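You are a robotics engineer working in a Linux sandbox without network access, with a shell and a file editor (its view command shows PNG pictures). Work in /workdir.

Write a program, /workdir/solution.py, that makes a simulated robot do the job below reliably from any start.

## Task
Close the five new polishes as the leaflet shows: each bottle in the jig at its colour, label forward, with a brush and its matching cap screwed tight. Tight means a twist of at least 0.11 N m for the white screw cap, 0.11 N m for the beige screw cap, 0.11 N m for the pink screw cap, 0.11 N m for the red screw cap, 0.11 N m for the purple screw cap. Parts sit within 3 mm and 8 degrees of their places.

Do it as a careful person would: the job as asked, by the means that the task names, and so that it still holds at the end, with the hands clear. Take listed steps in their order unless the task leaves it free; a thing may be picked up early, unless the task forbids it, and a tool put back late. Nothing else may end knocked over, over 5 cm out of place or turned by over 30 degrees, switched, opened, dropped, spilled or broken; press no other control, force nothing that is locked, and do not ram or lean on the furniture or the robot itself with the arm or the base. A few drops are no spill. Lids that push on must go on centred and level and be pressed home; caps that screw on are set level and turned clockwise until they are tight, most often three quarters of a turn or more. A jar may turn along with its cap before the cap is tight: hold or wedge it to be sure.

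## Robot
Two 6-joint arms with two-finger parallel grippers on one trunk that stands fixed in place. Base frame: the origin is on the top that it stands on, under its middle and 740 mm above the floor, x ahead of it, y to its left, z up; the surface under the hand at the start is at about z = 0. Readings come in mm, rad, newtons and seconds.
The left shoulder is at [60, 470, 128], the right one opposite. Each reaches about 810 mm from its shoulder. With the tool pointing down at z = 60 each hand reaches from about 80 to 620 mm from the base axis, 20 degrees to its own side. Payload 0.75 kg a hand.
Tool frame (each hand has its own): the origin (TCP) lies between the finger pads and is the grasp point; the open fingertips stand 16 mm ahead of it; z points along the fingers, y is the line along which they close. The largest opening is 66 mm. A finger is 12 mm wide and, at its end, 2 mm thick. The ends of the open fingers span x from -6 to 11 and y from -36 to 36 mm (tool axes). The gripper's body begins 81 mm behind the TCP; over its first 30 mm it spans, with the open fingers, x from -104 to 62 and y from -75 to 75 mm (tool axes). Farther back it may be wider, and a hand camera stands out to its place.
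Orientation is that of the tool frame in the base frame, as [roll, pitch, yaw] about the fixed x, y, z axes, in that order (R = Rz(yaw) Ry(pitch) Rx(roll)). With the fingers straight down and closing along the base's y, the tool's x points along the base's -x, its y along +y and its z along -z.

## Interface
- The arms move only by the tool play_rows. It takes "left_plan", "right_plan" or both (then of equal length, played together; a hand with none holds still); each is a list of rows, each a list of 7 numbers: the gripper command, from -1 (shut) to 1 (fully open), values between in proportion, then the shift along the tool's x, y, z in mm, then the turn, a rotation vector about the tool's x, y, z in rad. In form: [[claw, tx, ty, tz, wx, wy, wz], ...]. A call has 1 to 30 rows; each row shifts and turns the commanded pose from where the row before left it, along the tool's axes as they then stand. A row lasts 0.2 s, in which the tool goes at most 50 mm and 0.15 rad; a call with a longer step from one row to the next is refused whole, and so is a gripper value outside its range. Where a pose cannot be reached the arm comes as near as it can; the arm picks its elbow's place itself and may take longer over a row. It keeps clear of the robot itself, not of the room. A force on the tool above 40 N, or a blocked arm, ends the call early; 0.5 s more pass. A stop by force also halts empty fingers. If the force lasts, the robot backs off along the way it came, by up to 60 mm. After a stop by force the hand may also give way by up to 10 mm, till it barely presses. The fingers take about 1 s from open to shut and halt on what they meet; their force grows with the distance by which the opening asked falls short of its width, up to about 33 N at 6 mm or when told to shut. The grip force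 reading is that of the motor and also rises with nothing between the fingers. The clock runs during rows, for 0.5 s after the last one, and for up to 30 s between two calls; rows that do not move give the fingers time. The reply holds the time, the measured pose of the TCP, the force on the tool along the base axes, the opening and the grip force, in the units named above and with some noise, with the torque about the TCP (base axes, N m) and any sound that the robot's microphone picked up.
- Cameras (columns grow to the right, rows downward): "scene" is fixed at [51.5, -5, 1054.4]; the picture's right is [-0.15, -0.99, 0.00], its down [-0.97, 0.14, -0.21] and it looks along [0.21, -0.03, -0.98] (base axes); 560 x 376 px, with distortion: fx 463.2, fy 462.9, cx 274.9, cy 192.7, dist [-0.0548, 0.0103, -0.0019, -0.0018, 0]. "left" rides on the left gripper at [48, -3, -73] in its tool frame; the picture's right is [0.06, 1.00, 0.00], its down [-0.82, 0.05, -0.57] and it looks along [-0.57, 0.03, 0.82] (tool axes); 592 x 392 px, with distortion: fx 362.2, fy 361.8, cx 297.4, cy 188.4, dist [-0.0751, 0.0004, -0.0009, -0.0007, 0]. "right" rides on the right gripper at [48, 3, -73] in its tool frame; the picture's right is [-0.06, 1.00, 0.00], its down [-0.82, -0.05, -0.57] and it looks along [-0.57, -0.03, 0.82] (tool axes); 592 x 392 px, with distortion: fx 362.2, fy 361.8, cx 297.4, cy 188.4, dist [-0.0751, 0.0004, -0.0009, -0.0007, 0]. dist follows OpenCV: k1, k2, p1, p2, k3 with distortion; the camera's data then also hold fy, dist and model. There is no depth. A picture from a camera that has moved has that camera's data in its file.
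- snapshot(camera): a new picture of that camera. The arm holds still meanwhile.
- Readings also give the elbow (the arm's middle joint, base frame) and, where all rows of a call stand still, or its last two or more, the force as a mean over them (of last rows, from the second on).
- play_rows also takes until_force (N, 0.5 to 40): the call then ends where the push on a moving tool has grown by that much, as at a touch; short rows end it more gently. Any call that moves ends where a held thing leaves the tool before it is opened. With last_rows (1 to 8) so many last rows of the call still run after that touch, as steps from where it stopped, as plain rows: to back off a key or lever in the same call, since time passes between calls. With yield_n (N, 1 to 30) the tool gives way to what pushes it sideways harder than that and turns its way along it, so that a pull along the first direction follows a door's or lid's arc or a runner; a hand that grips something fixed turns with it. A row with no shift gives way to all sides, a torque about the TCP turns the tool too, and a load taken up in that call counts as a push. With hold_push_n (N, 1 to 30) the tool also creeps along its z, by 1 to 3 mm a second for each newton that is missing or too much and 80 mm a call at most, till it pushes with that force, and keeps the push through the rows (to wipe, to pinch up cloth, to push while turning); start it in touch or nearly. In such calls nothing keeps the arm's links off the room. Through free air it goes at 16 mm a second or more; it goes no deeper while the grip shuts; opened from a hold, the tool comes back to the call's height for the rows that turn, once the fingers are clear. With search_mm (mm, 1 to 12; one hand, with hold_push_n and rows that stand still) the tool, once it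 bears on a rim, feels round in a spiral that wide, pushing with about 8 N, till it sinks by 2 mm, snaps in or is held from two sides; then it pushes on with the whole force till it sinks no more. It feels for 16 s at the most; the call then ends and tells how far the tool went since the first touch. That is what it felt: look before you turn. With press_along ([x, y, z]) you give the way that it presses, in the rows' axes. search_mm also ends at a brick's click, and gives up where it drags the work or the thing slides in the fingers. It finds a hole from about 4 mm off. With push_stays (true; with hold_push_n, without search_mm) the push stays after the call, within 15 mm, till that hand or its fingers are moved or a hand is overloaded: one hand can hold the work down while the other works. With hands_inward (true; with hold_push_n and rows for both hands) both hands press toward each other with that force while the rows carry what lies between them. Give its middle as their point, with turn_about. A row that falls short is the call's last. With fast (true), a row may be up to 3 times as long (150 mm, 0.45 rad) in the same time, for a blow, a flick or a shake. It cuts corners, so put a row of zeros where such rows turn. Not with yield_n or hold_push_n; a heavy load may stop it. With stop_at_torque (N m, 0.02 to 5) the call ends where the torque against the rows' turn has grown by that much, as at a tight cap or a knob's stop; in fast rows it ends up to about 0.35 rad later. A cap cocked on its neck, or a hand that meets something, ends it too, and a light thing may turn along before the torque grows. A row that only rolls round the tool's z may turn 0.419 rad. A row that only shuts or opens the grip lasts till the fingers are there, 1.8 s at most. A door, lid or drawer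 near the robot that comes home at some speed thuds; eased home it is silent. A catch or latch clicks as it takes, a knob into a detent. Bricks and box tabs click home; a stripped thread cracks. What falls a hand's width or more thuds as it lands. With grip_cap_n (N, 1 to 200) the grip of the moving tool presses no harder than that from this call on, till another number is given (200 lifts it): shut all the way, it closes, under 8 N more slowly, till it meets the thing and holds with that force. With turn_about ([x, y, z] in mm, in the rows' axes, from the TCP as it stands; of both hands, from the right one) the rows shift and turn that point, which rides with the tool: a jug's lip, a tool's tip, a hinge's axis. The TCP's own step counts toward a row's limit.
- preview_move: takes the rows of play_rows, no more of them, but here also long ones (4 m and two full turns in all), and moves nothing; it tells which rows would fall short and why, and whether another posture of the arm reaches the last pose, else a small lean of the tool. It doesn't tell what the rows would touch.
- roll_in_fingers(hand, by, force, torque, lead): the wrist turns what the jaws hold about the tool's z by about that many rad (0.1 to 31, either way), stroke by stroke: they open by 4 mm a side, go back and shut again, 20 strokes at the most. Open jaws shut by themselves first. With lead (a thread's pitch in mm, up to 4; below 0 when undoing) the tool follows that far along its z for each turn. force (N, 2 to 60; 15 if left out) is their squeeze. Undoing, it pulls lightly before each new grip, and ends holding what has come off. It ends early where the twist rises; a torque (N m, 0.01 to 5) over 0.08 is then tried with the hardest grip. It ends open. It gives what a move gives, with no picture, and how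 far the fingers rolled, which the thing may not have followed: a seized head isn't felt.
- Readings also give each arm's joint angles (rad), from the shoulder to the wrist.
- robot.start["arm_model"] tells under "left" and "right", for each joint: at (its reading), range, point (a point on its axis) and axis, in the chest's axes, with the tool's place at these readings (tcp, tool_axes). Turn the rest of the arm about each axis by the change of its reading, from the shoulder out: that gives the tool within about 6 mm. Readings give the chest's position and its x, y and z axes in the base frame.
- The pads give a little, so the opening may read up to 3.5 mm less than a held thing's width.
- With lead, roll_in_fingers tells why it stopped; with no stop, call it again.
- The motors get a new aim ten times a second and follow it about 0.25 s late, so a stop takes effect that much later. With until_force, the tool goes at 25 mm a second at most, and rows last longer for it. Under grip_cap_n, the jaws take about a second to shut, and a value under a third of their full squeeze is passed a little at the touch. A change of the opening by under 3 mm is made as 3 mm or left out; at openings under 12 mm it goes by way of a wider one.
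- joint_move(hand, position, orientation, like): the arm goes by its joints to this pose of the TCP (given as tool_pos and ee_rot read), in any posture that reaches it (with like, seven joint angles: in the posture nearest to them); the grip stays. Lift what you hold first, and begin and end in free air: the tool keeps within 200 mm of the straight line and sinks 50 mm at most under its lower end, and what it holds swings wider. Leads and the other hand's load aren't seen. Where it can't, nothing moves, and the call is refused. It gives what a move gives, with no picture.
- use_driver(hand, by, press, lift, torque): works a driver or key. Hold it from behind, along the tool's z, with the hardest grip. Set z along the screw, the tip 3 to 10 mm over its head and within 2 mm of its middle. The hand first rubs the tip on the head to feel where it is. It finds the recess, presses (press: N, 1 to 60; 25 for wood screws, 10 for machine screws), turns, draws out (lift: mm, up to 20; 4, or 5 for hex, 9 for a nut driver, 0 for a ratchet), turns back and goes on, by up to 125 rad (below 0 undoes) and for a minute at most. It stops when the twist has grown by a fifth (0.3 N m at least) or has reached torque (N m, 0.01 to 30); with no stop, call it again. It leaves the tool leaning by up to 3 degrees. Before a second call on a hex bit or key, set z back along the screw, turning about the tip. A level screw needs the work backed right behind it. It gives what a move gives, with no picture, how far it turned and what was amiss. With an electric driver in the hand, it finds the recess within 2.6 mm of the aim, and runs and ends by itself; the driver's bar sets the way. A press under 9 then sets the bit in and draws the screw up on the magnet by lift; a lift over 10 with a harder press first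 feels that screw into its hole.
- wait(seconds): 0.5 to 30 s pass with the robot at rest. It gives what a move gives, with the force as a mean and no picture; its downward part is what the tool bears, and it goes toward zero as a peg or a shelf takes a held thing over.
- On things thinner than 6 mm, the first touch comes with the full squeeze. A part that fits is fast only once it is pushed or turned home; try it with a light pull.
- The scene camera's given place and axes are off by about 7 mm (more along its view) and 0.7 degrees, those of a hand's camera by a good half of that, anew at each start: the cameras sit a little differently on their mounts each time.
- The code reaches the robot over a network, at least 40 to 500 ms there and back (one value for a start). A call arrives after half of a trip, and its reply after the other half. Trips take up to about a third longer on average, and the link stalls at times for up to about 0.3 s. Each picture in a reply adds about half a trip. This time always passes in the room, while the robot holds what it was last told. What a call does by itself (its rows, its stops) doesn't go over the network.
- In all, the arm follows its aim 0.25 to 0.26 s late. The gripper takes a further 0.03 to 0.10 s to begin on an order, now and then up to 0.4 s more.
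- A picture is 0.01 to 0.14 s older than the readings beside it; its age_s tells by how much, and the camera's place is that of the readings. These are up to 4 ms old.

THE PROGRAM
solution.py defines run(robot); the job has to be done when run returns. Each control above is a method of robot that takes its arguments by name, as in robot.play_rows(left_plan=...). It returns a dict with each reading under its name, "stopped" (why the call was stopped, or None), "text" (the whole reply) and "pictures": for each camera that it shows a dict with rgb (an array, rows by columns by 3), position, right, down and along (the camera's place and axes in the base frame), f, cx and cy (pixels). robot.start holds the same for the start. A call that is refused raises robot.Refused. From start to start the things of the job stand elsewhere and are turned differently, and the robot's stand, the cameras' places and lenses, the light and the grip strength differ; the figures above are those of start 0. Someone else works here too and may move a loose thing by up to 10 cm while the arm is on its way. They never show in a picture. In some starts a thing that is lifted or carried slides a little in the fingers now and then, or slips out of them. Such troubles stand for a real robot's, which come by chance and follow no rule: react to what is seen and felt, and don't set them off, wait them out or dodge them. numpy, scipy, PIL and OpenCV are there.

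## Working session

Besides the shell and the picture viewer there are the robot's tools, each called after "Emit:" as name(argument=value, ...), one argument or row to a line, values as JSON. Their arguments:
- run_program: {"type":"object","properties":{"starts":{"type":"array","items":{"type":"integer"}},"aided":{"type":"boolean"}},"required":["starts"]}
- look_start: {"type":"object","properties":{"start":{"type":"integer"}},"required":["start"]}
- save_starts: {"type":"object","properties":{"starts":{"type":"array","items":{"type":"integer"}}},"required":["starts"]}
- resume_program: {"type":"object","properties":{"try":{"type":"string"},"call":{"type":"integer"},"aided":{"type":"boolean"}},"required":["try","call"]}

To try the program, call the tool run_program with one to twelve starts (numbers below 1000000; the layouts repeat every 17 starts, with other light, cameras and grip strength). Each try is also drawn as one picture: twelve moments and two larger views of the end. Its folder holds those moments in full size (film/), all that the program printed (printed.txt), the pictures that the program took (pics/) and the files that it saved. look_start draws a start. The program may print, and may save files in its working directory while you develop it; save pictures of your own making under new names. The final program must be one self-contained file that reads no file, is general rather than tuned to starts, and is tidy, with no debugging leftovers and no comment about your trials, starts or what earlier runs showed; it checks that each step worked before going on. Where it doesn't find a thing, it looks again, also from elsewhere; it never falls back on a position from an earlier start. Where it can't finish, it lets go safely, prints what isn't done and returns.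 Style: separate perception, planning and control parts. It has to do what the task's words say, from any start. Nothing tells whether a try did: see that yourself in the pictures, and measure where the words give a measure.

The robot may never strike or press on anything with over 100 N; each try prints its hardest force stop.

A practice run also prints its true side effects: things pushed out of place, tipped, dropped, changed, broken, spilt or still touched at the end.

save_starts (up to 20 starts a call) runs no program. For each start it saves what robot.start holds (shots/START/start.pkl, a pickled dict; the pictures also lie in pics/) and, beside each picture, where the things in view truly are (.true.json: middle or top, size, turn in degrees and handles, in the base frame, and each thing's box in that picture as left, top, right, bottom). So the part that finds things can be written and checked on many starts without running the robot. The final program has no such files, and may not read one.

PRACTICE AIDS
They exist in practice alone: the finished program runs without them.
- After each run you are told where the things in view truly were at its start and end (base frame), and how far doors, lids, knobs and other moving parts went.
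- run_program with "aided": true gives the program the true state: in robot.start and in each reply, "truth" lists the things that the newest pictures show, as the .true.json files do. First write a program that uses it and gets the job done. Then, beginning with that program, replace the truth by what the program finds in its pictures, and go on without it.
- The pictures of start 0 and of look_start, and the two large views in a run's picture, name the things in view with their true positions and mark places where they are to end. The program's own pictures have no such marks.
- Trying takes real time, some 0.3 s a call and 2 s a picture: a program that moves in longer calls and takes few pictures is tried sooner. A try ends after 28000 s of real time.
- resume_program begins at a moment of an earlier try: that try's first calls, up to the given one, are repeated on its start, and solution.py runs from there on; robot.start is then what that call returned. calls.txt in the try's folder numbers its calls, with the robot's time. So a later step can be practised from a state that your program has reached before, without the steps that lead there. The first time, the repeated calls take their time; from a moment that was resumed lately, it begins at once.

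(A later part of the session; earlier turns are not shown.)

Emit:
run_program(
  starts=[0,5],
  aided=true,
)

```text
start 0: the program ran to its end; ended at 1660 s after 933 calls; force stops 0; side effects: none; picture: runs/017_start0/film.png
truly, at the start (base frame, mm): capping jig middle [300.0, 0.0, 12.0], turned -90.0 degrees; square white bottle middle [274.0, 268.0, 34.0], turned -90.0 degrees; polish brush middle [353.0, -194.0, 38.0], turned -90.0 degrees; square beige bottle middle [346.0, 206.0, 34.0], turned -90.0 degrees; polish brush middle [353.0, -231.0, 38.0], turned -90.0 degrees; square pink bottle middle [299.0, 327.0, 34.0], turned -11.0 degrees; polish brush middle [353.0, -268.0, 38.0], turned -90.0 degrees; square red bottle middle [322.0, 264.0, 34.0], turned -15.0 degrees; polish brush middle [353.0, -305.0, 38.0], turned -90.0 degrees; square purple bottle middle [274.0, 206.0, 34.0], turned -90.0 degrees; polish brush middle [353.0, -342.0, 38.0], turned -90.0 degrees; white screw cap middle [167.0, -364.0, 11.0], turned 11.0 degrees; beige screw cap middle [185.0, -128.0, 11.0], turned 110.0 degrees; pink screw cap middle [354.0, -421.0, 11.0], turned 170.0 degrees; red screw cap middle [166.0, -220.0, 11.0], turned 17.0 degrees; purple screw cap middle [283.0, -280.0, 19.0], turned 10.0 degrees
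truly, at the end (base frame, mm): capping jig middle [300.0, 0.0, 12.0], turned -90.0 degrees; square white bottle middle [306.0, 108.0, 36.0], turned -92.0 degrees; square beige bottle middle [306.0, 54.0, 36.0], turned -92.0 degrees; square pink bottle middle [306.0, 0.0, 36.0], turned -92.0 degrees; polish brush middle [306.0, 0.0, 45.0], turned 78.0 degrees; square red bottle middle [306.0, -54.0, 36.0], turned -92.0 degrees; square purple bottle middle [306.0, -108.0, 36.0], turned -92.0 degrees; polish brush middle [306.0, -54.0, 45.0], turned 88.0 degrees; white screw cap middle [306.0, 108.0, 65.0], turned -35.0 degrees; beige screw cap middle [306.0, 54.0, 65.0], turned 159.0 degrees; pink screw cap middle [306.0, 0.0, 65.0], turned 158.0 degrees; red screw cap middle [306.0, -54.0, 65.0], turned -136.0 degrees; purple screw cap middle [306.0, -108.0, 65.0], turned -95.0 degrees; bottle board middle [310.0, 268.0, 4.0], turned -90.0 degrees; cap board middle [308.0, -269.0, 27.0], turned -90.0 degrees
trying again: the pink bottle does not go in
solution.py:1739: RuntimeWarning: invalid value encountered in arccos
  say('MOVE',part,pocket,self.move.model.hand,np.degrees(np.arccos(-self.move.grip[Z,Z])).round(),np.degrees(np.arccos(-(part.pose@self.move.grip)[Z,Z])).round(),self.move.final,round(self.move.worth,1),part.middle)
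trying again: the white bottle does not go in
trying again: something was moved near the white cap
trying again: the white cap does not go in

start 5: the program ran to its end; ended at 981 s after 495 calls; force stops 0; side effects: none; picture: runs/017_start5/film.png
truly, at the start (base frame, mm): capping jig middle [300.0, 100.0, 12.0], turned -90.0 degrees; square white bottle middle [272.0, 367.0, 34.0], turned -127.0 degrees; polish brush middle [353.0, -94.0, 38.0], turned -90.0 degrees; square beige bottle middle [358.0, 322.0, 34.0], turned 8.0 degrees; polish brush middle [353.0, -131.0, 38.0], turned -90.0 degrees; square pink bottle middle [305.0, 431.0, 34.0], turned 148.0 degrees; polish brush middle [353.0, -168.0, 38.0], turned -90.0 degrees; square red bottle middle [357.0, 372.0, 34.0], turned -93.0 degrees; polish brush middle [353.0, -205.0, 38.0], turned -90.0 degrees; square purple bottle middle [282.0, 314.0, 34.0], turned -93.0 degrees; polish brush middle [353.0, -242.0, 38.0], turned -90.0 degrees; white screw cap middle [178.0, -321.0, 11.0], turned 63.0 degrees; beige screw cap middle [277.0, -99.0, 19.0], turned -46.0 degrees; pink screw cap middle [266.0, -250.0, 19.0], turned -149.0 degrees; red screw cap middle [87.0, -27.0, 11.0], turned -109.0 degrees; purple screw cap middle [266.0, -172.0, 19.0], turned 49.0 degrees
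truly, at the end (base frame, mm): capping jig middle [300.0, 100.0, 12.0], turned -90.0 degrees; square white bottle middle [320.0, 257.0, 18.0], turned 87.0 degrees; polish brush middle [353.0, -94.0, 38.0], turned -90.0 degrees; square beige bottle middle [307.0, 154.0, 36.0], turned -90.0 degrees; polish brush middle [353.0, -131.0, 38.0], turned -90.0 degrees; square pink bottle middle [306.0, 99.0, 36.0], turned -90.0 degrees; polish brush middle [353.0, -168.0, 38.0], turned -90.0 degrees; square red bottle middle [306.0, 46.0, 36.0], turned -91.0 degrees; polish brush middle [353.0, -205.0, 38.0], turned -90.0 degrees; square purple bottle middle [306.0, -8.0, 36.0], turned -90.0 degrees; polish brush middle [353.0, -242.0, 38.0], turned -90.0 degrees; white screw cap middle [178.0, -321.0, 11.0], turned 63.0 degrees; beige screw cap middle [277.0, -99.0, 19.0], turned -46.0 degrees; pink screw cap middle [266.0, -250.0, 19.0], turned -149.0 degrees; red screw cap middle [87.0, -27.0, 11.0], turned -109.0 degrees; purple screw cap middle [266.0, -172.0, 19.0], turned 49.0 degrees
solution.py:1739: RuntimeWarning: invalid value encountered in arccos
  say('MOVE',part,pocket,self.move.model.hand,np.degrees(np.arccos(-self.move.grip[Z,Z])).round(),np.degrees(np.arccos(-(part.pose@self.move.grip)[Z,Z])).round(),self.move.final,round(self.move.worth,1),part.middle)
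trying again: the pink bottle does not go in
trying again: the left arm was stopped: stopped in row 6 (left hand): the held thing left the tool; the commanded pose is now the measured one
trying again: the white bottle could not be made out
trying again: the white bottle could not be made out
trying again: the white bottle could not be made out
trying again: the white bottle could not be made out
trying again: the white bottle could not be made out
trying again: the white bottle could not be made out
trying again: no hand can bring the white bottle to its place
not finished: too many setbacks
```

```bash
cd /workdir/runs/017_start0; ls; wc out.txt; grep -v "follow\|  jig\|evidence" out.txt | cut -c1-230 | sed 's/\[[-0-9., e]\{60,\}.*$//' | head -150
```

```text
calls.txt
film
film.png
log.pkl
out.txt
pics
printed.txt
solution.py
  658  7737 51869 out.txt
[76] CAL {'left': 
[76]   found white bottle [272.33 272.25  34.86] 0.73
[76]   found white cap [ 171.15 -360.93   11.33] 0.9
[76]   found beige bottle [345.01 211.26  34.59] 0.75
[76]   found beige cap [ 187.11 -124.12   11.33] 1.07
[76]   found pink bottle [296.79 331.54  34.93] 0.77
[76]   found pink cap [ 358.84 -416.37   11.1 ] 1.06
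[76]   found red bottle [320.43 268.9   34.07] 0.71
[76]   found red cap [ 168.83 -216.2    11.  ] 1.08
[76]   found purple bottle [272.84 210.4   34.47] 0.76
[76]   found purple cap [ 286.6  -276.22   18.97] 1.07
[76] MAP jig [300.8    4.49] -89.44853995562438 leaflet [483.06  26.76] rack [ 356.28 -262.89]
[81]   LOST purple bottle [273.09 209.96  33.38]
[83]   found purple bottle [272.99 210.15  33.  ] 0.76
[87] MOVE purple bottle 4 left 20.0 20.0 True 2.8 [272.8  210.21  34.56]
[93]    descend 24 0.6/36.5(+1.2,3N) 0.6/29.6(-0.7,2N) 0.2/24.4(+0.4,3N) [ 0.1 -0.1  0.1]
[99]    descend 0.0 1.2/19.2(-0.4,3N) 0.8/13.9(-0.5,3N) 0.9/9.9(+0.7,3N) 1.3/4.7(-0.3,3N) 0.6/-0.2(-0.2,3N) [ 0.2  0.  -0. ]
[100]   gripped purple bottle 27.3 [ 0.13  0.11 -0.3  -0.09 -0.16  0.74]
[100]   LOST purple bottle [272.9  210.25  34.1 ]
[101]   HOLD purple bottle [-0.54 -0.08  0.46  0.03  0.55  0.  ] 0.61 
[103]   HOLD purple bottle [-0.75 -0.17  0.67  0.16  0.22 -0.11] 0.66 
[105]   HOLD purple bottle [-0.58 -0.26  0.35  0.14 -0.02 -0.08] 0.73 
[105]   AIM [ 0.    0.33 -0.21] 0.74 0.09
[105]   over 26.0 [-0.53  0.04 36.93]
[107]    descend 26.0 1.1/27.9(-3.6,-0N) 0.7/26.4(+0.5,-1N) [ 0.2  0.1 -0.1]
[108]   HOLD purple bottle [-0.55 -0.25  0.34  0.13  0.03 -0.09] 0.7 
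[108]   AIM [-0.14  0.38 -0.14] 0.72 0.1
[108]   over 18.0 [-0.43  0.44 26.35]
[111]    descend 18.0 0.4/27.0(+4.9,-0N) 0.7/19.5(+1.8,0N) 1.0/18.5(+1.0,-0N) [ 0.6  0.4 -0.2]
[113]    centre [1.0, 1.2, 0.9]
[114]   HOLD purple bottle [-0.37 -0.22  0.37  0.13  0.93 -0.16] 0.68 
[114]   AIM [-0.15  0.06 -0.03] 0.75 0.09
[114]   over 18.0 [ 0.79  1.4  14.12]
[114]    descend 18.0 [-0.2  0.4 -0.3]
[115]    centre [1.6, 0.8]
[118]    descend 0.0 0.4/12.3(+2.4,-0N) 0.2/5.4(-2.8,-1N) 0.8/0.4(+0.4,-1N) [ 0.8  0.3 -0.4]
[122]   SEAT purple bottle [-0.48  1.29  0.97 -0.04 -0.1  -0.58] 0.7
[125] MOVE red bottle 3 left 10.0 10.0 True 2.9 [320.33 268.86  34.49]
[130]    descend 24 0.6/34.8(+1.3,1N) 1.5/24.7(+0.7,3N) [-0.1 -0.2 -0.1]
[132]    centre [1.6, 1.1]
[137]    descend 0.0 0.2/17.5(-0.3,3N) 1.4/10.9(-0.8,3N) 1.2/6.1(+0.6,3N) 0.4/3.3(+0.3,3N) 0.7/-0.7(-0.7,3N) [-0.   0.  -0.1]
[138]   gripped red bottle 27.3 [ 0.7  -0.02 -1.    0.08 -0.08 -0.05]
[138]   LOST red bottle [320.14 268.75  34.41]
[139]   HOLD red bottle [-0.09 -0.25  0.14  0.13 -0.51 -0.06] 0.7 
[141]   HOLD red bottle [-0.25 -0.26  0.37  0.07 -0.38 -0.05] 0.65 
[143]   HOLD red bottle [-0.36 -0.27  0.5   0.06 -0.37 -0.05] 0.75 
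[143]   AIM [-0.04  0.16 -0.05] 0.67 0.1
[143]   over 26.0 [-2.19 -0.82 42.54]
[145]    descend 26.0 0.3/33.2(-1.0,2N) 0.4/24.7(-1.3,2N) [-0.1 -0.   0.3]
[146]   HOLD red bottle [-0.38 -0.35  0.47  0.17 -0.35 -0.11] 0.75 
[146]   AIM [0.05 0.1  0.03] 0.71 0.15
[146]   over 18.0 [-0.6   0.17 24.77]
[148]    descend 18.0 0.4/21.7(+0.3,1N) 0.5/15.7(-2.3,2N) [-0.2 -0.1 -0.1]
[149]   HOLD red bottle [-0.21 -0.38  0.17  0.04 -0.28 -0.06] 0.74 
[149]   AIM [-0.1   0.26 -0.1 ] 0.66 0.18
[149]   over 18.0 [ 0.18  0.63 15.97]
[153]    descend 0.0 0.7/13.9(+3.2,2N) 0.3/5.8(-0.3,2N) 1.0/0.9(+0.9,5N) 1.0/0.8(+1.9,7N) [ 0.1 -0.1 -0.1]
[157]   SEAT red bottle [ 0.32  0.25  1.13  0.32 -0.06  0.1 ] 0.8
[160] MOVE pink bottle 2 left 0.0 0.0 True 3.0 [296.34 331.42  34.48]
[165]    descend 24 0.8/35.5(+1.7,3N) 0.3/23.2(-0.8,3N) [-0.3 -0.2 -0.1]
[171]    descend 0.0 1.0/17.9(+0.5,3N) 0.8/11.0(-0.9,3N) 0.5/6.7(+1.2,3N) 0.5/2.8(-0.6,3N) 0.3/-0.1(-0.1,3N) [ 0.1  0.1 -0. ]
[172]   gripped pink bottle 27.0 [-0.06  0.16 -0.74  0.01  0.05  0.15]
[172]   LOST pink bottle [296.94 331.48  34.17]
[173]   HOLD pink bottle [-1.73 -0.49 -0.36  0.23 -3.93  0.02] 0.67 
[175]   HOLD pink bottle [-1.48 -0.52  0.03  0.35 -2.49  0.03] 0.64 
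[177]   HOLD pink bottle [-0.67 -0.31 -0.2  -0.07 -0.73  0.02] 0.71 
[177]   AIM [ 0.29 -0.02  0.2 ] 0.68 0.4
[177]   over 26.0 [-1.07  0.6  37.59]
[179]    descend 26.0 1.6/32.0(+0.2,1N) 0.8/23.0(-3.0,2N) [-0.3 -0.5  0.2]
[180]   HOLD pink bottle [-0.02 -0.23  0.21 -0.2   2.09  0.09] 0.7 
[180]   AIM [0.21 0.04 0.2 ] 0.69 0.28
[180]   over 18.0 [-2.7   0.21 22.7 ]
[181]    descend 18.0 0.4/16.6(-1.4,-1N) [-0.2 -0.2 -0. ]
[182]   HOLD pink bottle [ 0.58 -0.21  0.51 -0.09  4.25  0.07] 0.68 
[182]   AIM [0.07 0.18 0.14] 0.64 0.26
[182]   over 18.0 [-1.05 -0.13 16.31]
[182]    descend 18.0 [-0.1 -2.4 -0. ]
[183]    centre [1.1, 0.1]
[186]    descend 0.0 1.0/12.4(+2.2,-0N) 1.0/12.4(+4.1,3N) 1.0/12.3(+8.1,7N) [ 0.7  0.5 -0. ]
[188] SETBACK the pink bottle does not go in
[191]   HOLD pink bottle [-0.64 -0.29 -0.31 -0.2  -0.97  0.06] 0.74 
[191]   AIM [0.19 0.18 0.04] 0.64 0.47
[191]   over 26.0 [ 0.96 -2.2  47.65]
[194]    descend 26.0 1.1/41.1(+0.7,-0N) 0.4/34.6(+1.1,1N) 1.0/24.9(-1.1,-0N) [ 0.   0.2 -0.1]
[195]   HOLD pink bottle [-0.6  -0.29 -0.31 -0.12 -0.72  0.02] 0.73 
[195]   AIM [ 0.02 -0.06  0.04] 0.7 0.32
[195]   over 18.0 [ 1.04  0.22 24.89]
[197]    descend 18.0 1.0/22.6(+1.1,-1N) 0.6/18.4(+0.4,-1N) [ 0.4  0.3 -0. ]
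[198]   HOLD pink bottle [ 0.05 -0.15  0.19 -0.29  2.11  0.09] 0.71 
[198]   AIM [0.02 0.27 0.26] 0.66 0.27
[198]   over 18.0 [-1.78 -0.74 17.95]
[198]    descend 18.0 [ 0.3 -2.5  0. ]
[199]    centre [1.9, 0.5]
[203]    descend 0.0 0.5/13.9(+2.0,-1N) 0.8/7.6(-1.6,-1N) 1.0/3.9(+0.1,-1N) 1.0/0.7(+0.7,-1N) [ 0.1 -0.1 -0.1]
[207]   SEAT pink bottle [-0.54 -0.33  1.13  0.25  0.4   0.13] 0.86
[207] MOVE beige bottle 1 left nan 0.0 True 3.0 [344.87 211.18  34.56]
[212]    descend 24 1.0/42.9(+2.4,0N) 1.4/33.5(+0.1,3N) 0.6/23.3(-0.7,3N) [-0.2 -0.   0.1]
[217]    descend 0.0 1.2/17.4(-0.2,3N) 0.8/11.8(+0.2,3N) 0.7/5.3(-0.6,3N) 0.3/-0.3(-0.3,2N) [-0.  -0.2 -0. ]
[218]   gripped beige bottle 27.3 [ 0.35  0.58 -1.    0.25  0.1   0.14]
[218]   LOST beige bottle [344.69 211.23  34.49]
[219]   HOLD beige bottle [-0.2  -0.29  0.24 -0.09 -0.48  0.01] 0.78 
[221]   HOLD beige bottle [-0.3  -0.33  0.4  -0.11 -0.36 -0.01] 0.67 
[223]   HOLD beige bottle [-0.43 -0.29  0.53 -0.07 -0.43 -0.01] 0.73 
[223]   AIM [-0.08 -0.07  0.2 ] 0.67 0.53
[223]   over 26.0 [ 0.23 -1.37 42.18]
[226]    descend 26.0 0.5/33.0(-1.1,-2N) 0.8/27.5(+1.5,-1N) 0.4/25.2(-0.3,-1N) [ 0.   0.1 -0.1]
[227]   HOLD beige bottle [-0.38 -0.31  0.53 -0.02 -0.27 -0.03] 0.74 
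[227]   AIM [ 0.11 -0.33  0.22] 0.71 0.56
[227]   over 18.0 [-0.11  0.73 25.18]
[231]    descend 18.0 0.2/23.1(+1.5,-1N) 0.5/19.5(-1.1,-1N) 0.3/19.0(+1.5,-1N) 0.6/16.8(+1.4,-1N) [1.  0.6 0.5]
[232]   HOLD beige bottle [-0.29 -0.29  0.4  -0.04 -0.47 -0.03] 0.74 
[232]   AIM [-0.11  0.06  0.22] 0.67 0.57
[232]   over 18.0 [ 0.48 -0.96 16.97]
[232]    descend 18.0 [1.2 0.6 0.5]
[233]    centre [1.1, 0.5]
[238]    descend 0.0 1.7/13.2(+2.7,2N) 0.9/8.4(+2.3,1N) 0.4/5.7(+1.5,1N) 0.8/1.4(+1.4,2N) 0.7/0.6(+1.2,7N) [-0.4 -0.3 -0.1]
[242]   SEAT beige bottle [ 0.31  0.19  1.64 -0.04 -0.08  0.36] 0.84
[242] MOVE white bottle 0 left 0.0 0.0 True 3.0 [272.14 272.38  34.49]
[248]    descend 24 0.6/36.5(+1.2,3N) 1.8/29.3(-1.0,2N) 0.6/25.0(+1.0,3N) 1.3/21.3(-1.6,2N) [ 0.  -0.1  0.2]
[253]    descend 0.0 0.3/16.7(+0.9,3N) 0.8/11.1(-0.0,3N) 0.2/5.5(-0.0,3N) 0.5/-0.4(-0.4,3N) [-0.5 -0.3 -0.1]
[254]   gripped white bottle 27.0 [ 0.16  0.56 -0.58  0.68  0.14 -0.1 ]
[254]   LOST white bottle [271.98 272.38  34.66]
[255]   HOLD white bottle [-1.53 -0.37 -0.57  0.45 -4.4  -0.03] 0.66 
[257]   HOLD white bottle [-1.69 -0.38 -0.26  0.42 -3.99 -0.06] 0.63 
[259]   HOLD white bottle [-0.52 -0.24  0.06  0.23 -0.29 -0.01] 0.73 
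[259]   AIM [0.28 0.02 0.25] 0.67 0.24
[259]   over 26.0 [ 0.05  0.22 42.61]
[262]    descend 26.0 0.8/34.8(+0.5,-1N) 1.7/26.9(+0.9,2N) 0.8/24.8(-0.1,1N) [-0.   0.1  0.1]
[263]   HOLD white bottle [-0.47 -0.22 -0.03  0.16 -0.33 -0.02] 0.7 
[263]   AIM [ 0.19 -0.02  0.09] 0.71 0.19
[263]   over 18.0 [ 0.82  0.09 24.87]
[265]    descend 18.0 0.8/20.9(-0.5,2N) 0.5/18.1(+0.1,2N) [-0.1 -0.2 -0.2]
[266]   HOLD white bottle [ 0.22 -0.05  0.27 -0.04  2.43  0.06] 0.7 
[266]   AIM [ 0.25 -0.05  0.19] 0.7 0.16
[266]   over 18.0 [-2.03 -0.25 17.87]
[266]    descend 18.0 [-0.2 -2.9 -0.1]
[267]    centre [2.0, 0.4]
[269]    descend 0.0 0.5/13.6(+2.9,2N) 0.6/13.4(+7.3,15N) [0.6 0.5 0.1]
[271] SETBACK the white bottle does not go in
[274]   HOLD white bottle [-0.49 -0.25  0.01  0.08 -0.18 -0.  ] 0.71 
[274]   AIM [0.37 0.06 0.18] 0.66 0.26
[274]   over 26.0 [-0.21 -1.54 47.18]
[277]    descend 26.0 0.5/39.2(-0.9,1N) 1.0/34.6(+2.0,2N) 0.3/25.6(-0.4,2N) [-0.  -0.2 -0. ]
[278]   HOLD white bottle [-0.52 -0.22  0.04  0.08 -0.11  0.  ] 0.71 
[278]   AIM [ 0.19 -0.08  0.22] 0.72 0.2
[278]   over 18.0 [ 0.04 -0.1  25.56]
[280]    descend 18.0 0.9/20.8(-1.0,2N) 0.8/18.1(+0.1,2N) [-0.1  0.  -0.1]
[282]    centre [0.8, 0.9, 0.9]
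[283]   HOLD white bottle [-0.01 -0.19 -0.21 -0.1   0.88  0.02] 0.67 
[283]   AIM [0.18 0.05 0.13] 0.7 0.15
```

View /workdir/runs/017_start0/film.png

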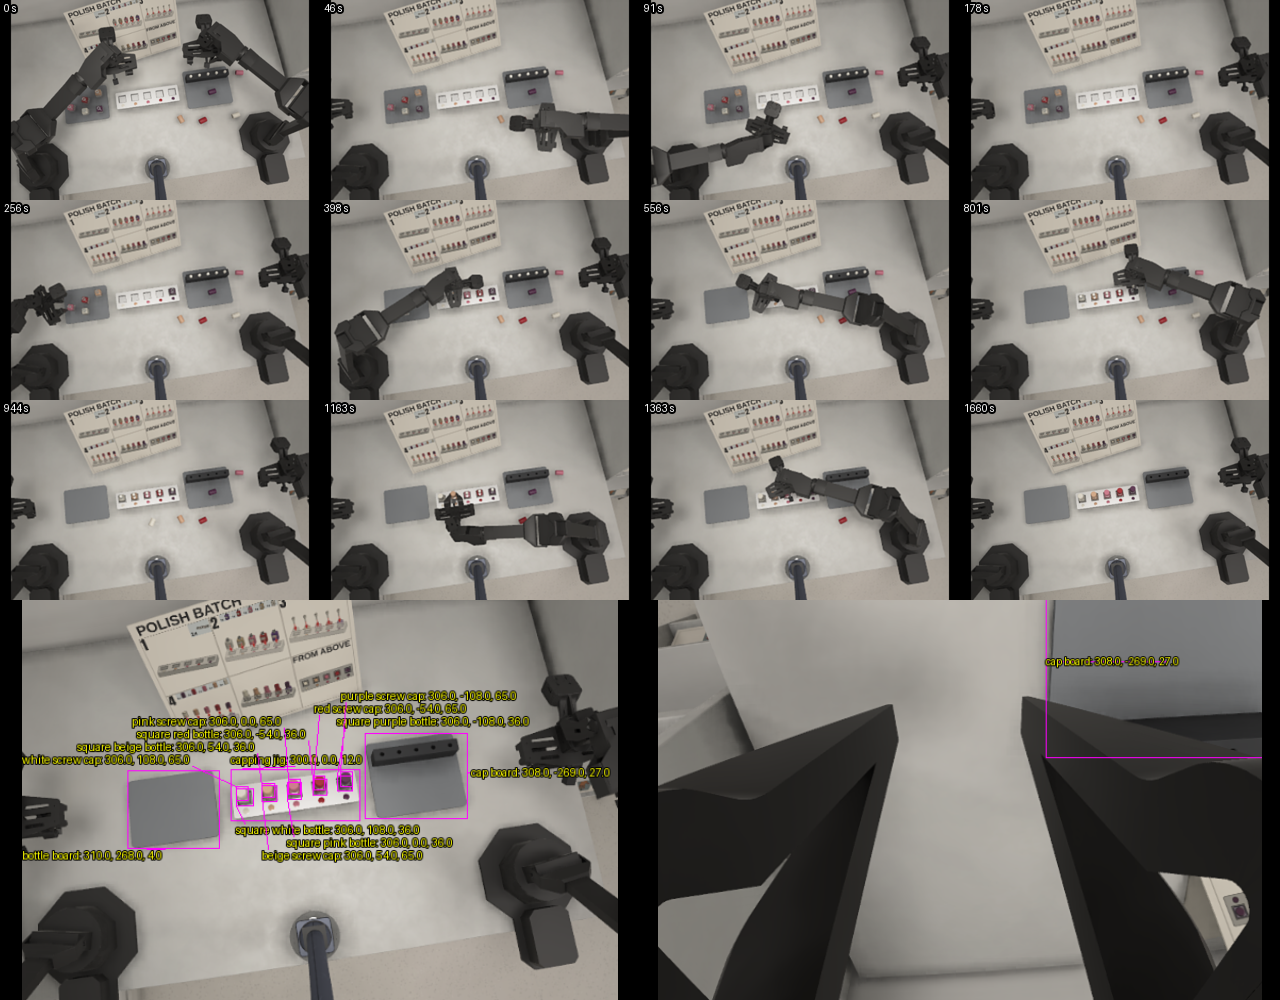

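```bash
cd /workdir/runs/017_start0; grep -v "follow\|  jig\|evidence" out.txt | sed 's/\[[-0-9., e]\{60,\}.*$//' | cut -c1-200 | awk '/MOVE white cap/{f=1} f' | head -135
```

```text
[506] MOVE white cap 0 right 130.0 38.0 False 2.5 [ 171.49 -360.77   11.84]
[509]   LOST white cap [ 171.49 -360.77   11.84]
[509]   found white cap [ 168.49 -297.38   12.33] 0.9
[509] SETBACK something was moved near the white cap
[515] MOVE white cap 0 right 90.0 3.0 False 3.0 [ 168.22 -296.86   11.03]
[520]    descend 24 0.5/34.7(-0.2,1N) 0.3/24.6(+0.6,3N) [0.3 0.1 0.1]
[526]    descend 0.0 0.9/17.6(-1.9,-1N) 0.7/12.4(+0.6,0N) 2.6/9.7(+1.5,3N) 0.1/4.7(-0.2,3N) 1.0/-0.3(-0.3,3N) [ 0.1 -0.1 -0.3]
[527]   gripped white cap 20.7 [-1.02 -0.17 -0.39 -0.11  0.1   0.28]
[527]   LOST white cap [ 168.62 -297.81   11.12]
[528]   HOLD white cap [ 1.13 -0.04  0.18 -0.01  0.7  -0.02] 0.67 
[530]   HOLD white cap [ 1.48  0.03 -0.19 -0.01  1.61  0.02] 0.92 
[533]   HOLD white cap [ 1.49  0.14 -0.24 -0.01  1.68  0.03] 0.91 
[533]   over 12.0 [ 1.53 -1.68 41.93]
[537]    descend 12.0 0.5/33.9(-0.6,0N) 2.4/27.8(+1.2,-1N) 0.5/20.1(+0.2,-1N) 0.3/11.8(-0.2,2N) [ 0.  -0.2  0.3]
[538]   HOLD white cap [ 1.54  0.16 -0.26 -0.01  1.7   0.  ] 0.81 
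[538]   over 4.0 [-0.07 -0.31 11.79]
[540]    descend 4.0 0.9/8.8(+0.9,2N) 0.5/3.1(-0.9,2N) [-0.2  0.2 -0. ]
[541]   HOLD white cap [ 1.22  0.11  0.1  -0.01  0.77  0.01] 0.89 
[541]   over 4.0 [ 0.09 -0.15  2.37]
[542]    descend 0.0 0.4/0.4(+0.4,4N) [-0.4 -0.3  0.1]
[553] MOVE white cap 0 left 45.0 43.0 True 2.5 [190.36  -0.39  11.38]
[560]    descend 24 1.1/31.0(-0.8,2N) 1.0/24.4(+0.4,2N) [-0.   0.   0.3]
[566]    descend 0.0 0.7/19.7(+0.1,2N) 1.0/14.1(-0.7,2N) 0.2/8.6(-0.8,2N) 0.4/5.3(+1.0,3N) 0.5/-0.4(-0.4,2N) [-0.1  0.2 -0.1]
[567]   gripped white cap 20.7 [-0.14  0.35 -1.18  0.12 -0.23 -0.26]
[567]   LOST white cap [190.06  -0.56  10.95]
[568]   HOLD white cap [-0.95 -0.02 -0.17 -0.02 -0.1   0.02] 0.79 
[570]   HOLD white cap [-0.86 -0.15 -0.24 -0.02  0.04  0.02] 0.7 
[572]   HOLD white cap [-0.88 -0.09 -0.1  -0.06 -0.1   0.05] 0.98 
[572]   AIM [0. 0. 0.] 0.0 0.0
[572]   over 28.5 [-2.83 -1.73 45.83]
[575]    descend 28.5 1.1/39.2(+2.1,2N) 1.4/33.3(-0.5,3N) 1.5/26.8(-1.7,1N) [-0.5 -0.  -0.1]
[576]   HOLD white cap [-0.94 -0.01  0.   -0.05 -0.1   0.04] 0.87 
[576]   AIM [ 0.95  0.35 -0.02] 0.62 0.14
[576]   over 20.5 [-0.48  0.94 26.72]
[578]    descend 20.5 1.8/24.3(+0.7,2N) 0.0/20.7(+0.2,3N) [-0.  -0.1 -0. ]
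[579]   HOLD white cap [-0.95  0.    0.09 -0.05  0.02  0.04] 0.85 
[579]   AIM [ 0.97 -0.07  0.09] 0.35 0.19
[579]   over 20.5 [-0.    0.4  20.62]
[583]    descend 0.0 0.2/15.9(+0.4,2N) 0.2/10.4(-0.2,2N) 0.4/5.6(+0.4,3N) 1.2/5.3(+5.3,10N) [ 0.5 -0.  -0.2]
[585] SETBACK the white cap does not go in
[588]   HOLD white cap [-0.95 -0.09  0.02 -0.06 -0.08  0.05] 0.97 
[588]   AIM [0. 0. 0.] 0.0 0.0
[588]   over 28.5 [-0.32 -0.46 45.77]
[591]    descend 28.5 2.4/40.4(+3.3,3N) 0.4/34.3(-0.1,3N) 0.7/27.8(-0.7,2N) [-0.3 -0.1  0.3]
[592]   HOLD white cap [-0.96  0.   -0.03 -0.06 -0.26  0.05] 0.86 
[592]   AIM [ 1.11 -0.03  0.05] 0.68 0.13
[592]   over 20.5 [-1.73  0.13 27.8 ]
[594]    descend 20.5 0.5/24.5(+0.4,3N) 1.0/18.9(-1.6,1N) [-0.3 -0.1 -0.1]
[596]    centre [1.0, 1.0, 0.3]
[597]   HOLD white cap [-0.95  0.    0.07 -0.03  0.02  0.03] 0.81 
[597]   AIM [0.83 0.05 0.05] 0.32 0.21
[597]   over 20.5 [ 1.41 -0.11 19.06]
[597]    descend 20.5 [-0.1 -0.   0. ]
[600]    centre [1.4, 1.5, 1.2, 1.0]
[604]    descend 0.0 0.9/14.1(+0.4,2N) 0.9/8.8(-0.6,2N) 0.7/4.9(+0.5,3N) 0.2/0.4(+0.4,3N) [-0.  -0.  -0.1]
[608]   SEAT white cap [-0.16  1.07  0.81 -1.1   0.08 -0.  ] 0.91
[612]   SEAT white cap [ 0.16 -0.34  1.17 -0.59  0.38 -0.  ] 0.55
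[616]    descend 16 0.9/38.5(+2.6,3N) 1.3/30.9(-0.0,3N) 0.5/22.4(-1.0,3N) 0.7/16.4(+0.4,3N) [ 0.1 -0.  -0.2]
[619]    descend 1.0 0.3/11.3(+0.1,3N) 0.7/4.3(-1.9,3N) 0.8/1.4(+0.4,3N) [ 0.1 -0.1  0.2]
[620]    centre [0.8, 0.2]
[623]   stroke left 5.59 [ 0.06  0.28 -2.74] 0.050558600781492664 [0.9, -1.8, 9.7] 20.7 None
[625]    descend -1.670148097195951 [-0.2 -0.3  0.1]
[628]    centre [1.5, 1.4, 1.3, 1.0]
[631]   stroke left 5.6 [ 0.47 -0.28 -9.4 ] 0.048595728138469324 [0.5, 0.5, 3.1] 20.4 None
[633]    descend -4.343247534421552 [ 0.4  0.2 -0.3]
[637]    centre [1.9, 1.9, 1.7, 1.6, 0.8]
[639]    !! stopped in row 16 (left hand): the torque grew by the amount asked; the commanded pose is now the measured one []
[639]   stroke left 1.64 [  0.43   0.47 -11.75] 0.0155264371692622 [-1.0, 0.5, -0.4] 20.4 stopped in row 16 (left hand): the torque grew by the amount asked; the commanded pose is now the measured one
[640]    creep 1.68 -0.01
[641]    creep 1.71 0.006
[642]    creep 1.74 0.19
[643]    creep 1.77 0.21
[644]   SCREWED white cap True 2.06
[646]   SEAT white cap [-0.39  0.    1.4   0.64 -0.06  0.  ] 0.59
[646] MOVE beige cap 1 right 55.0 35.0 True 2.4 [ 187.29 -123.86   11.18]
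[653]    descend 24 1.6/32.6(+0.9,1N) 0.3/24.1(+0.1,2N) [-0.  -0.2 -0.3]
[659]    descend 0.0 0.5/18.3(-1.0,2N) 1.0/13.3(-0.4,2N) 0.6/8.5(-0.4,2N) 0.9/4.0(-0.3,2N) 0.4/-1.0(-1.0,2N) [-0.2  0.1  0. ]
[660]   gripped beige cap 21.0 [-0.26 -0.24 -1.25 -0.    0.02  0.02]
[660]   LOST beige cap [ 187.26 -124.07   11.24]
[661]   HOLD beige cap [ 0.7   0.05 -0.55 -0.03 -0.15 -0.05] 1.02 
[663]   HOLD beige cap [ 0.68  0.05 -0.61 -0.01 -0.04 -0.01] 1.05 
[665]   HOLD beige cap [ 0.64  0.03 -0.43 -0.05 -0.25 -0.07] 0.95 
[665]   AIM [-0.32  0.26  0.07] 0.72 0.65
[665]   over 28.5 [-0.22  0.51 44.21]
[667]    descend 28.5 0.2/35.0(-1.4,2N) 0.4/27.2(-1.3,2N) [-0.1  0.1  0.1]
[668]   HOLD beige cap [ 0.65  0.04 -0.47 -0.04 -0.31 -0.06] 0.93 
[668]   AIM [0.55 0.1  0.08] 0.81 0.37
[668]   over 20.5 [-0.48  0.19 27.25]
[670]    descend 20.5 0.8/23.4(-0.5,2N) 0.7/18.7(-1.8,2N) [ 0.1 -0.  -0.1]
[671]    centre [0.7, 0.8]
[672]   HOLD beige cap [ 0.66  0.04 -0.55 -0.03 -0.43 -0.05] 0.89 
[672]   AIM [0.25 0.49 0.08] 0.83 0.29
[672]   over 20.5 [ 0.51 -1.09 17.92]
[672]    descend 20.5 [ 0.2 -0.2  0. ]
[674]    centre [1.2, 1.1, 1.0]
[678]    descend 0.0 0.7/11.1(+0.3,1N) 0.3/6.3(+0.8,2N) 0.6/3.0(-0.1,2N) 0.5/0.5(+0.5,3N) [ 0.   0.2 -0.1]
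[682]   SEAT beige cap [ 0.48  0.71  1.36 -0.54  0.03  0.  ] 0.77
[686]   SEAT beige cap [ 0.74  0.32  1.32 -0.42  0.35  0.  ] 0.68
[689]    descend 16 4.0/31.1(-0.0,0N) 1.7/25.4(+1.9,1N) 0.5/16.1(+0.1,0N) [ 0.4  0.3 -0.3]
[693]    descend 1.0 0.2/11.4(+0.3,0N) 0.5/6.0(-0.2,-1N) 1.1/2.7(+1.7,0N) 0.9/1.8(+1.1,1N) [-0.1 -0.1  0. ]
[694]    centre [0.9, 0.8]
[697]   stroke left 5.59 [ 0.8  -0.94 -0.82] 0.021096827374399958 [-0.7, 2.3, 3.4] 20.4 None
[699]    descend -1.6711764672275593 [-0.5 -0.1  0.3]
[702]    centre [1.0, 1.0, 1.4, 1.1]
[705]   stroke left 5.59 [ 0.02 -0.69 -6.71] 0.05314024979517273 [-0.1, -0.2, 3.9] 20.7 None
[707]    descend -4.342130418081144 [-0.9 -0.5 -0.4]
[709]    centre [1.0, 0.9, 0.5]
[711]    !! stopped in row 15 (left hand): the torque grew by the amount asked; the commanded pose is now the measured one []
[711]   stroke left 1.6 [ 0.69  0.15 -9.54] -0.042911974626165784 [1.3, -0.4, 1.3] 20.4 stopped in row 15 (left hand): the torque grew by the amount asked; the commanded pose is now the measured one
[712]    creep 1.63 0.014
[713]    creep 1.67 0.057
[714]    creep 1.7 0.153
[715]    creep 1.74 0.128
[716]    creep 1.78 0.186
[717]    creep 1.82 0.145
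[718]    creep 1.85 0.175
[719]    creep 1.89 0.172
[720]    creep 1.93 0.243
[721]   SCREWED beige cap True 2.09
[723]   SEAT beige cap [-0.76 -0.04  1.21 -0.18  1.27  0.  ] 0.72
[723] MOVE pink cap 2 right 50.0 39.0 True 2.5 [ 358.53 -415.9    11.77]
[728]    descend 24 0.2/33.4(-0.8,3N) 0.5/24.0(+0.0,3N) [-0.1  0.3 -0. ]
[733]    descend 0.0 1.2/18.0(+0.0,2N) 0.5/11.3(-0.7,2N) 0.3/5.8(+0.1,2N) 0.5/0.3(+0.3,3N) [0.1 0.1 0. ]
[734]   gripped pink cap 21.0 [-0.18 -0.52 -0.14 -0.12 -0.02 -0.49]
[734]   LOST pink cap [ 358.63 -415.92   11.67]
[735]   HOLD pink cap [-0.44 -0.09  0.14  0.01 -0.11 -0.01] 1.12 
[737]   HOLD pink cap [-0.43 -0.12  0.16  0.01  0.01 -0.02] 1.1 
[739]   HOLD pink cap [-0.44 -0.15  0.2   0.01 -0.07 -0.02] 1.14 
[739]   AIM [0. 0. 0.] 0.0 0.0
[739]   over 28.5 [ 1.2  -3.21 32.16]
[740]    descend 28.5 2.0/28.5(-0.0,0N) [0.3 0.2 0.5]
[741]    centre [2.0, 1.1]
[742]   HOLD pink cap [-0.43 -0.13  0.18  0.01 -0.04 -0.01] 1.13 
[742]   AIM [-0.64  0.37 -0.19] 0.76 0.05
[742]   over 20.5 [ 1.68 -0.37 28.27]
```

```bash
cd /workdir/runs/017_start0; grep "stroke\|creep\|SCREWED\|SEAT\|cpu" out.txt | cut -c1-150 | tail -75
```

```text
[459]   SEAT brush [ 0.65  1.27  0.45  0.52 -0.07  0.  ] 0.81
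[500]   SEAT brush [-0.63  1.05  0.36  1.08  0.51  0.  ] 0.75
[608]   SEAT white cap [-0.16  1.07  0.81 -1.1   0.08 -0.  ] 0.91
[612]   SEAT white cap [ 0.16 -0.34  1.17 -0.59  0.38 -0.  ] 0.55
[623]   stroke left 5.59 [ 0.06  0.28 -2.74] 0.050558600781492664 [0.9, -1.8, 9.7] 20.7 None
[631]   stroke left 5.6 [ 0.47 -0.28 -9.4 ] 0.048595728138469324 [0.5, 0.5, 3.1] 20.4 None
[639]   stroke left 1.64 [  0.43   0.47 -11.75] 0.0155264371692622 [-1.0, 0.5, -0.4] 20.4 stopped in row 16 (left hand): the torque grew by the amount
[640]    creep 1.68 -0.01
[641]    creep 1.71 0.006
[642]    creep 1.74 0.19
[643]    creep 1.77 0.21
[644]   SCREWED white cap True 2.06
[646]   SEAT white cap [-0.39  0.    1.4   0.64 -0.06  0.  ] 0.59
[682]   SEAT beige cap [ 0.48  0.71  1.36 -0.54  0.03  0.  ] 0.77
[686]   SEAT beige cap [ 0.74  0.32  1.32 -0.42  0.35  0.  ] 0.68
[697]   stroke left 5.59 [ 0.8  -0.94 -0.82] 0.021096827374399958 [-0.7, 2.3, 3.4] 20.4 None
[705]   stroke left 5.59 [ 0.02 -0.69 -6.71] 0.05314024979517273 [-0.1, -0.2, 3.9] 20.7 None
[711]   stroke left 1.6 [ 0.69  0.15 -9.54] -0.042911974626165784 [1.3, -0.4, 1.3] 20.4 stopped in row 15 (left hand): the torque grew by the amount a
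[712]    creep 1.63 0.014
[713]    creep 1.67 0.057
[714]    creep 1.7 0.153
[715]    creep 1.74 0.128
[716]    creep 1.78 0.186
[717]    creep 1.82 0.145
[718]    creep 1.85 0.175
[719]    creep 1.89 0.172
[720]    creep 1.93 0.243
[721]   SCREWED beige cap True 2.09
[723]   SEAT beige cap [-0.76 -0.04  1.21 -0.18  1.27  0.  ] 0.72
[755]   SEAT pink cap [-0.55  0.51 -0.45 -0.02 -0.05  0.  ] 0.46
[759]   SEAT pink cap [-0.12  0.47  0.44 -0.25 -0.3   0.  ] 0.75
[771]   stroke right 5.59 [-0.29 -0.03  0.22] 0.032388581339439566 [1.4, 2.2, -0.1] 20.4 None
[777]   stroke right 5.59 [-0.37 -0.47 -4.  ] 0.0189743737137303 [1.3, 1.8, 1.3] 21.0 None
[781]   stroke right 1.53 [-0.27 -0.96 -4.1 ] -0.09133544765058796 [-1.0, -2.0, 0.1] 20.7 stopped in row 15 (right hand): the torque grew by the amoun
[782]    creep 1.56 0.014
[783]    creep 1.59 0.042
[784]    creep 1.62 0.092
[785]    creep 1.66 0.094
[786]    creep 1.7 0.165
[787]    creep 1.74 0.135
[788]    creep 1.78 0.153
[789]    creep 1.82 0.157
[790]    creep 1.85 0.179
[791]    creep 1.89 0.196
[792]   SCREWED pink cap True 2.08
[794]   SEAT pink cap [ 0.23 -0.36  1.1  -0.17  0.13  0.  ] 0.73
[828]   SEAT red cap [ 0.93 -0.56 -0.29  0.22  0.33  0.  ] 0.87
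[831]   SEAT red cap [1.07 0.14 0.45 0.07 0.22 0.  ] 0.77
[841]   stroke right 5.59 [-0.13  0.17 -3.  ] -0.021783552199031886 [1.1, 1.0, 4.6] 20.7 None
[847]   stroke right 5.59 [  0.31   0.83 -10.1 ] -0.03240215224830704 [2.0, 0.7, 5.7] 20.7 None
[853]   stroke right 1.59 [ -0.48  -0.09 -13.51] -0.05482849525576416 [-0.5, -1.4, -1.3] 20.4 stopped in row 15 (right hand): the torque grew by the a
[854]    creep 1.62 0.058
[855]    creep 1.65 0.159
[856]    creep 1.69 0.179
[857]    creep 1.73 0.19
[858]   SCREWED red cap True 2.05
[860]   SEAT red cap [ 0.01 -0.07  1.   -0.07  0.16  0.  ] 0.8
[892]   SEAT purple cap [-0.31 -0.43 -0.17  0.76  0.22  0.  ] 1.0
[895]   SEAT purple cap [ 0.51  0.48  0.75  0.1   0.13 -0.  ] 0.86
[905]   stroke right 5.6 [-0.05  0.   -3.64] 0.08082536028831358 [-2.1, -2.1, 5.0] 20.4 None
[911]   stroke right 5.59 [ 0.61  0.37 -9.83] 0.03720180311063709 [-1.5, -0.2, 3.6] 20.7 None
[919]   stroke right 1.62 [ -0.9    1.22 -12.86] -0.0026964670472240503 [0.2, -0.1, -0.5] 20.7 stopped in row 16 (right hand): the torque grew by the 
[920]    creep 1.66 0.006
[921]    creep 1.7 -0.004
[922]    creep 1.72 0.156
[923]    creep 1.76 0.108
[924]    creep 1.8 0.118
[925]    creep 1.84 0.138
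[926]    creep 1.88 0.155
[927]    creep 1.92 0.164
[928]    creep 1.96 0.165
[929]    creep 1.99 0.208
[930]   SCREWED purple cap True 2.1
[932]   SEAT purple cap [-0.01 -0.41  1.11 -0.12  0.02 -0.  ] 0.82
[933] cpu 92.599679419 MB 673
```

```bash
cd /workdir/runs/017_start5; grep -v "  jig" out.txt | sed 's/\[[-0-9., e]\{60,\}.*$//' | cut -c1-190 | grep "HOLD\|SETB\|!!\|MOVE\|gripped\|LOST\|found\|SEAT\|descend 0" | head -120
```

```text
[74]   found white bottle [272.12 366.47  34.49] 0.77
[74]   found white cap [ 178.51 -321.25   11.64] 0.98
[74]   found beige bottle [357.72 322.31  34.49] 0.84
[74]   found beige cap [276.49 -98.74  19.21] 1.1
[74]   found pink bottle [304.99 430.78  33.81] 0.82
[74]   found pink cap [ 266.03 -250.87   19.32] 1.12
[74]   found red bottle [357.4  371.35  33.51] 0.74
[74]   found red cap [ 86.99 -26.67  11.9 ] 1.11
[74]   found purple bottle [281.96 313.67  34.34] 0.82
[74]   found purple cap [ 265.84 -172.83   18.88] 1.07
[79] MOVE purple bottle 4 left nan 0.0 True 3.0 [281.74 313.72  34.25]
[89]    descend 0.0 0.9/17.1(-0.5,2N) 0.4/11.7(+0.3,2N) 0.4/5.7(-0.1,2N) 0.2/-0.1(-0.1,2N) [-0.1  0.  -0. ]
[90]   gripped purple bottle 27.0 [-0.01 -0.25 -0.28  0.18 -0.16  0.12]
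[90]   LOST purple bottle [281.66 313.87  34.23]
[91]   HOLD purple bottle [-2.61 -0.01  2.05  0.07 -3.36  0.02] 0.71 
[93]   HOLD purple bottle [-2.53  0.09  1.63 -0.11 -3.87  0.02] 0.7 
[95]   HOLD purple bottle [-0.13 -0.04  0.2   0.16 -0.34 -0.01] 0.78 
[98]   HOLD purple bottle [-0.16 -0.05  0.32  0.09 -0.18  0.03] 0.78 
[102]   HOLD purple bottle [ 0.3   0.04  0.2   0.05  0.91 -0.03] 0.77 
[107]    descend 0.0 1.1/10.6(-0.6,-1N) 0.6/6.7(+1.4,-1N) 0.3/4.1(+0.7,0N) 0.5/0.8(+0.8,1N) [0.5 0.2 0. ]
[111]   SEAT purple bottle [-0.02 -0.54  0.82  0.04  0.5   0.26] 0.84
[116] MOVE red bottle 3 left 0.0 0.0 True 3.0 [357.41 371.31  33.97]
[127]    descend 0.0 0.6/17.2(+0.2,2N) 0.3/10.7(-0.7,2N) 0.6/6.3(+1.0,2N) 0.7/2.6(-0.5,2N) 0.6/-0.2(-0.2,2N) [ 0.1  0.  -0.1]
[128]   gripped red bottle 27.4 [-0.68  0.55 -0.45 -0.02 -0.05  0.07]
[128]   LOST red bottle [357.35 371.34  33.89]
[129]   HOLD red bottle [-0.18 -0.11 -0.43  0.06 -0.24 -0.03] 0.82 
[131]   HOLD red bottle [-0.79 -0.18 -0.13  0.1  -1.34 -0.02] 0.77 
[133]   HOLD red bottle [-0.34 -0.07 -0.19 -0.05 -0.18  0.02] 0.78 
[136]   HOLD red bottle [-0.27 -0.08 -0.26 -0.03 -0.14 -0.02] 0.76 
[139]   HOLD red bottle [-0.1  -0.08 -0.56  0.01 -0.33 -0.02] 0.8 
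[144]    descend 0.0 0.3/10.7(-1.1,2N) 0.3/4.8(-0.5,2N) 0.6/1.0(+1.0,7N) 0.8/0.9(+1.9,11N) 0.8/0.9(+3.9,8N) [0.3 0.3 0.1]
[148]   SEAT red bottle [ 0.32 -0.33  0.67  0.21  0.27 -0.75] 0.9
[153] MOVE pink bottle 2 left nan 0.0 True 3.0 [304.91 430.61  34.51]
[164]    descend 0.0 1.0/18.7(-0.5,2N) 0.9/14.2(+0.1,3N) 0.4/8.7(-0.7,2N) 0.6/5.4(+1.0,2N) 1.1/-2.1(-2.1,2N) [ 0.1 -0.  -0.3]
[165]   gripped pink bottle 27.0 [-0.96  0.53 -2.21 -0.05  0.02  0.26]
[165]   LOST pink bottle [304.96 430.76  34.46]
[166]   HOLD pink bottle [-0.06 -0.04 -0.4  -0.   -0.77  0.01] 0.75 
[168]   HOLD pink bottle [-0.25 -0.02 -0.04  0.   -0.79  0.01] 0.74 
[170]   HOLD pink bottle [-0.27 -0.08  0.2   0.09 -0.62  0.01] 0.78 
[173]   HOLD pink bottle [-0.16 -0.06 -0.04  0.08 -0.77  0.01] 0.78 
[176]   HOLD pink bottle [ 0.31  0.02  0.51 -0.09  1.81  0.01] 0.76 
[181]    descend 0.0 2.2/13.3(+1.8,0N) 2.3/13.3(+4.4,4N) 2.6/13.2(+8.8,15N) [0.4 0.5 0.3]
[183] SETBACK the pink bottle does not go in
[186]   HOLD pink bottle [ 0.24 -0.06 -0.26 -0.03 -1.03  0.01] 0.77 
[190]   HOLD pink bottle [ 0.35 -0.1  -0.44  0.04 -0.95  0.05] 0.79 
[193]   HOLD pink bottle [ 0.71 -0.03 -0.16 -0.06  0.47 -0.03] 0.72 
[196]    descend 0.0 1.0/11.3(-2.3,2N) 0.5/5.9(+0.2,2N) 0.5/0.9(+0.9,5N) [-0.1 -0.   0.1]
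[200]   SEAT pink bottle [-0.29 -0.33  1.63  0.05  0.06 -0.33] 0.87
[203] MOVE beige bottle 1 left 0.0 0.0 True 3.0 [357.4  322.18  34.06]
[214]    descend 0.0 0.5/19.5(-0.2,3N) 0.6/13.8(-0.8,2N) 0.8/9.0(-0.2,3N) 0.5/3.6(-0.9,2N) 0.5/0.1(+0.1,3N) [0.1 0.1 0.2]
[215]   gripped beige bottle 27.4 [-0.7  -0.54 -0.91 -0.33 -0.05 -0.28]
[215]   LOST beige bottle [357.33 322.16  34.14]
[216]   HOLD beige bottle [-0.09 -0.05 -0.25 -0.14 -0.19 -0.02] 0.76 
[218]   HOLD beige bottle [-0.16 -0.09 -0.01 -0.05 -0.23 -0.02] 0.74 
[220]   HOLD beige bottle [-0.39 -0.06  0.18 -0.08  0.01 -0.03] 0.75 
[224]   HOLD beige bottle [-0.29 -0.08  0.14 -0.04  0.1  -0.02] 0.74 
[228]   HOLD beige bottle [ 0.01 -0.06 -0.37 -0.01 -0.25 -0.06] 0.78 
[233]    descend 0.0 0.4/11.4(+0.6,1N) 0.3/6.5(+0.8,2N) 0.1/1.9(-1.3,1N) 0.7/1.2(+1.3,7N) 0.8/1.2(+3.3,12N) [ 0.  -0.1  0.1]
[237]   SEAT beige bottle [ 0.6  -0.07  1.21 -0.04 -0.05  0.19] 0.89
[237] MOVE white bottle 0 left 0.0 0.0 True 3.0 [271.88 366.51  34.32]
[247]    descend 0.0 0.4/20.2(+0.3,3N) 1.0/15.4(+0.3,3N) 0.9/9.4(-0.9,2N) 0.6/4.4(-0.3,2N) 0.9/0.6(+0.6,2N) [ 0.   0.  -0.1]
[248]   gripped white bottle 27.4 [ 0.98 -0.44  0.32 -0.02 -0.18  0.17]
[248]   LOST white bottle [271.87 366.49  34.24]
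[249]   HOLD white bottle [-0.47 -0.06  0.03 -0.01 -0.19 -0.01] 0.79 
[251]   HOLD white bottle [-0.52 -0.05  0.1   0.03 -0.2  -0.04] 0.79 
[252]    !! stopped in row 6 (left hand): the held thing left the tool; the commanded pose is now the measured one []
[252] SETBACK the left arm was stopped: stopped in row 6 (left hand): the held thing left the tool; the commanded pose is now the measured one
[259]   found white bottle [320.43 262.4   13.48] 0.68
[261]   LOST white bottle [320.43 262.4   13.48]
[263]   found white bottle [321.99 253.5   13.57] 0.68
[265]   LOST white bottle [321.99 253.5   13.57]
[267]   found white bottle [321.71 253.87  14.06] 0.72
[269]   LOST white bottle [321.71 253.87  14.06]
[271]   found white bottle [321.67 253.74  14.08] 0.72
[273]   LOST white bottle [321.67 253.74  14.08]
[275]   found white bottle [321.02 254.32  21.07] 0.75
[277]   LOST white bottle [321.02 254.32  21.07]
[279]   found white bottle [321.93 253.72  14.31] 0.7
[281]   LOST white bottle [321.93 253.72  14.31]
[283]   found white bottle [321.43 253.9   14.05] 0.72
[285]   LOST white bottle [321.43 253.9   14.05]
[287]   found white bottle [321.24 254.3   20.92] 0.74
[289]   LOST white bottle [321.24 254.3   20.92]
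[291]   found white bottle [321.51 254.28  13.98] 0.77
[293]   LOST white bottle [321.51 254.28  13.98]
[293] SETBACK the white bottle could not be made out
[296]   found white bottle [321.35 253.87  13.57] 0.73
[298]   LOST white bottle [321.35 253.87  13.57]
[300]   found white bottle [321.34 254.18  13.99] 0.77
[302]   LOST white bottle [321.34 254.18  13.99]
[304]   found white bottle [320.89 254.4   20.98] 0.75
[306]   LOST white bottle [320.89 254.4   20.98]
[308]   found white bottle [321.75 253.96  14.12] 0.71
[310]   LOST white bottle [321.75 253.96  14.12]
[312]   found white bottle [321.51 254.03  14.16] 0.69
[314]   LOST white bottle [321.51 254.03  14.16]
[316]   found white bottle [321.73 253.82  13.78] 0.71
[318]   LOST white bottle [321.73 253.82  13.78]
[320]   found white bottle [321.54 253.81  14.01] 0.76
[322]   LOST white bottle [321.54 253.81  14.01]
[324]   found white bottle [321.56 254.21  14.26] 0.73
[326]   LOST white bottle [321.56 254.21  14.26]
[328]   found white bottle [321.43 253.73  13.68] 0.72
[330]   LOST white bottle [321.43 253.73  13.68]
[330] SETBACK the white bottle could not be made out
[333]   found white bottle [320.62 254.52  21.26] 0.76
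[335]   LOST white bottle [320.62 254.52  21.26]
[337]   found white bottle [321.22 254.51  20.86] 0.72
[339]   LOST white bottle [321.22 254.51  20.86]
[341]   found white bottle [321.81 254.09  14.24] 0.71
[343]   LOST white bottle [321.81 254.09  14.24]
[345]   found white bottle [321.9  253.57  13.98] 0.73
[347]   LOST white bottle [321.9  253.57  13.98]
[349]   found white bottle [321.54 254.43  14.04] 0.75
[351]   LOST white bottle [321.54 254.43  14.04]
[353]   found white bottle [321.54 254.06  13.94] 0.72
[355]   LOST white bottle [321.54 254.06  13.94]
[357]   found white bottle [320.92 254.37  21.16] 0.73
[359]   LOST white bottle [320.92 254.37  21.16]
[361]   found white bottle [320.77 254.43  21.02] 0.71
```

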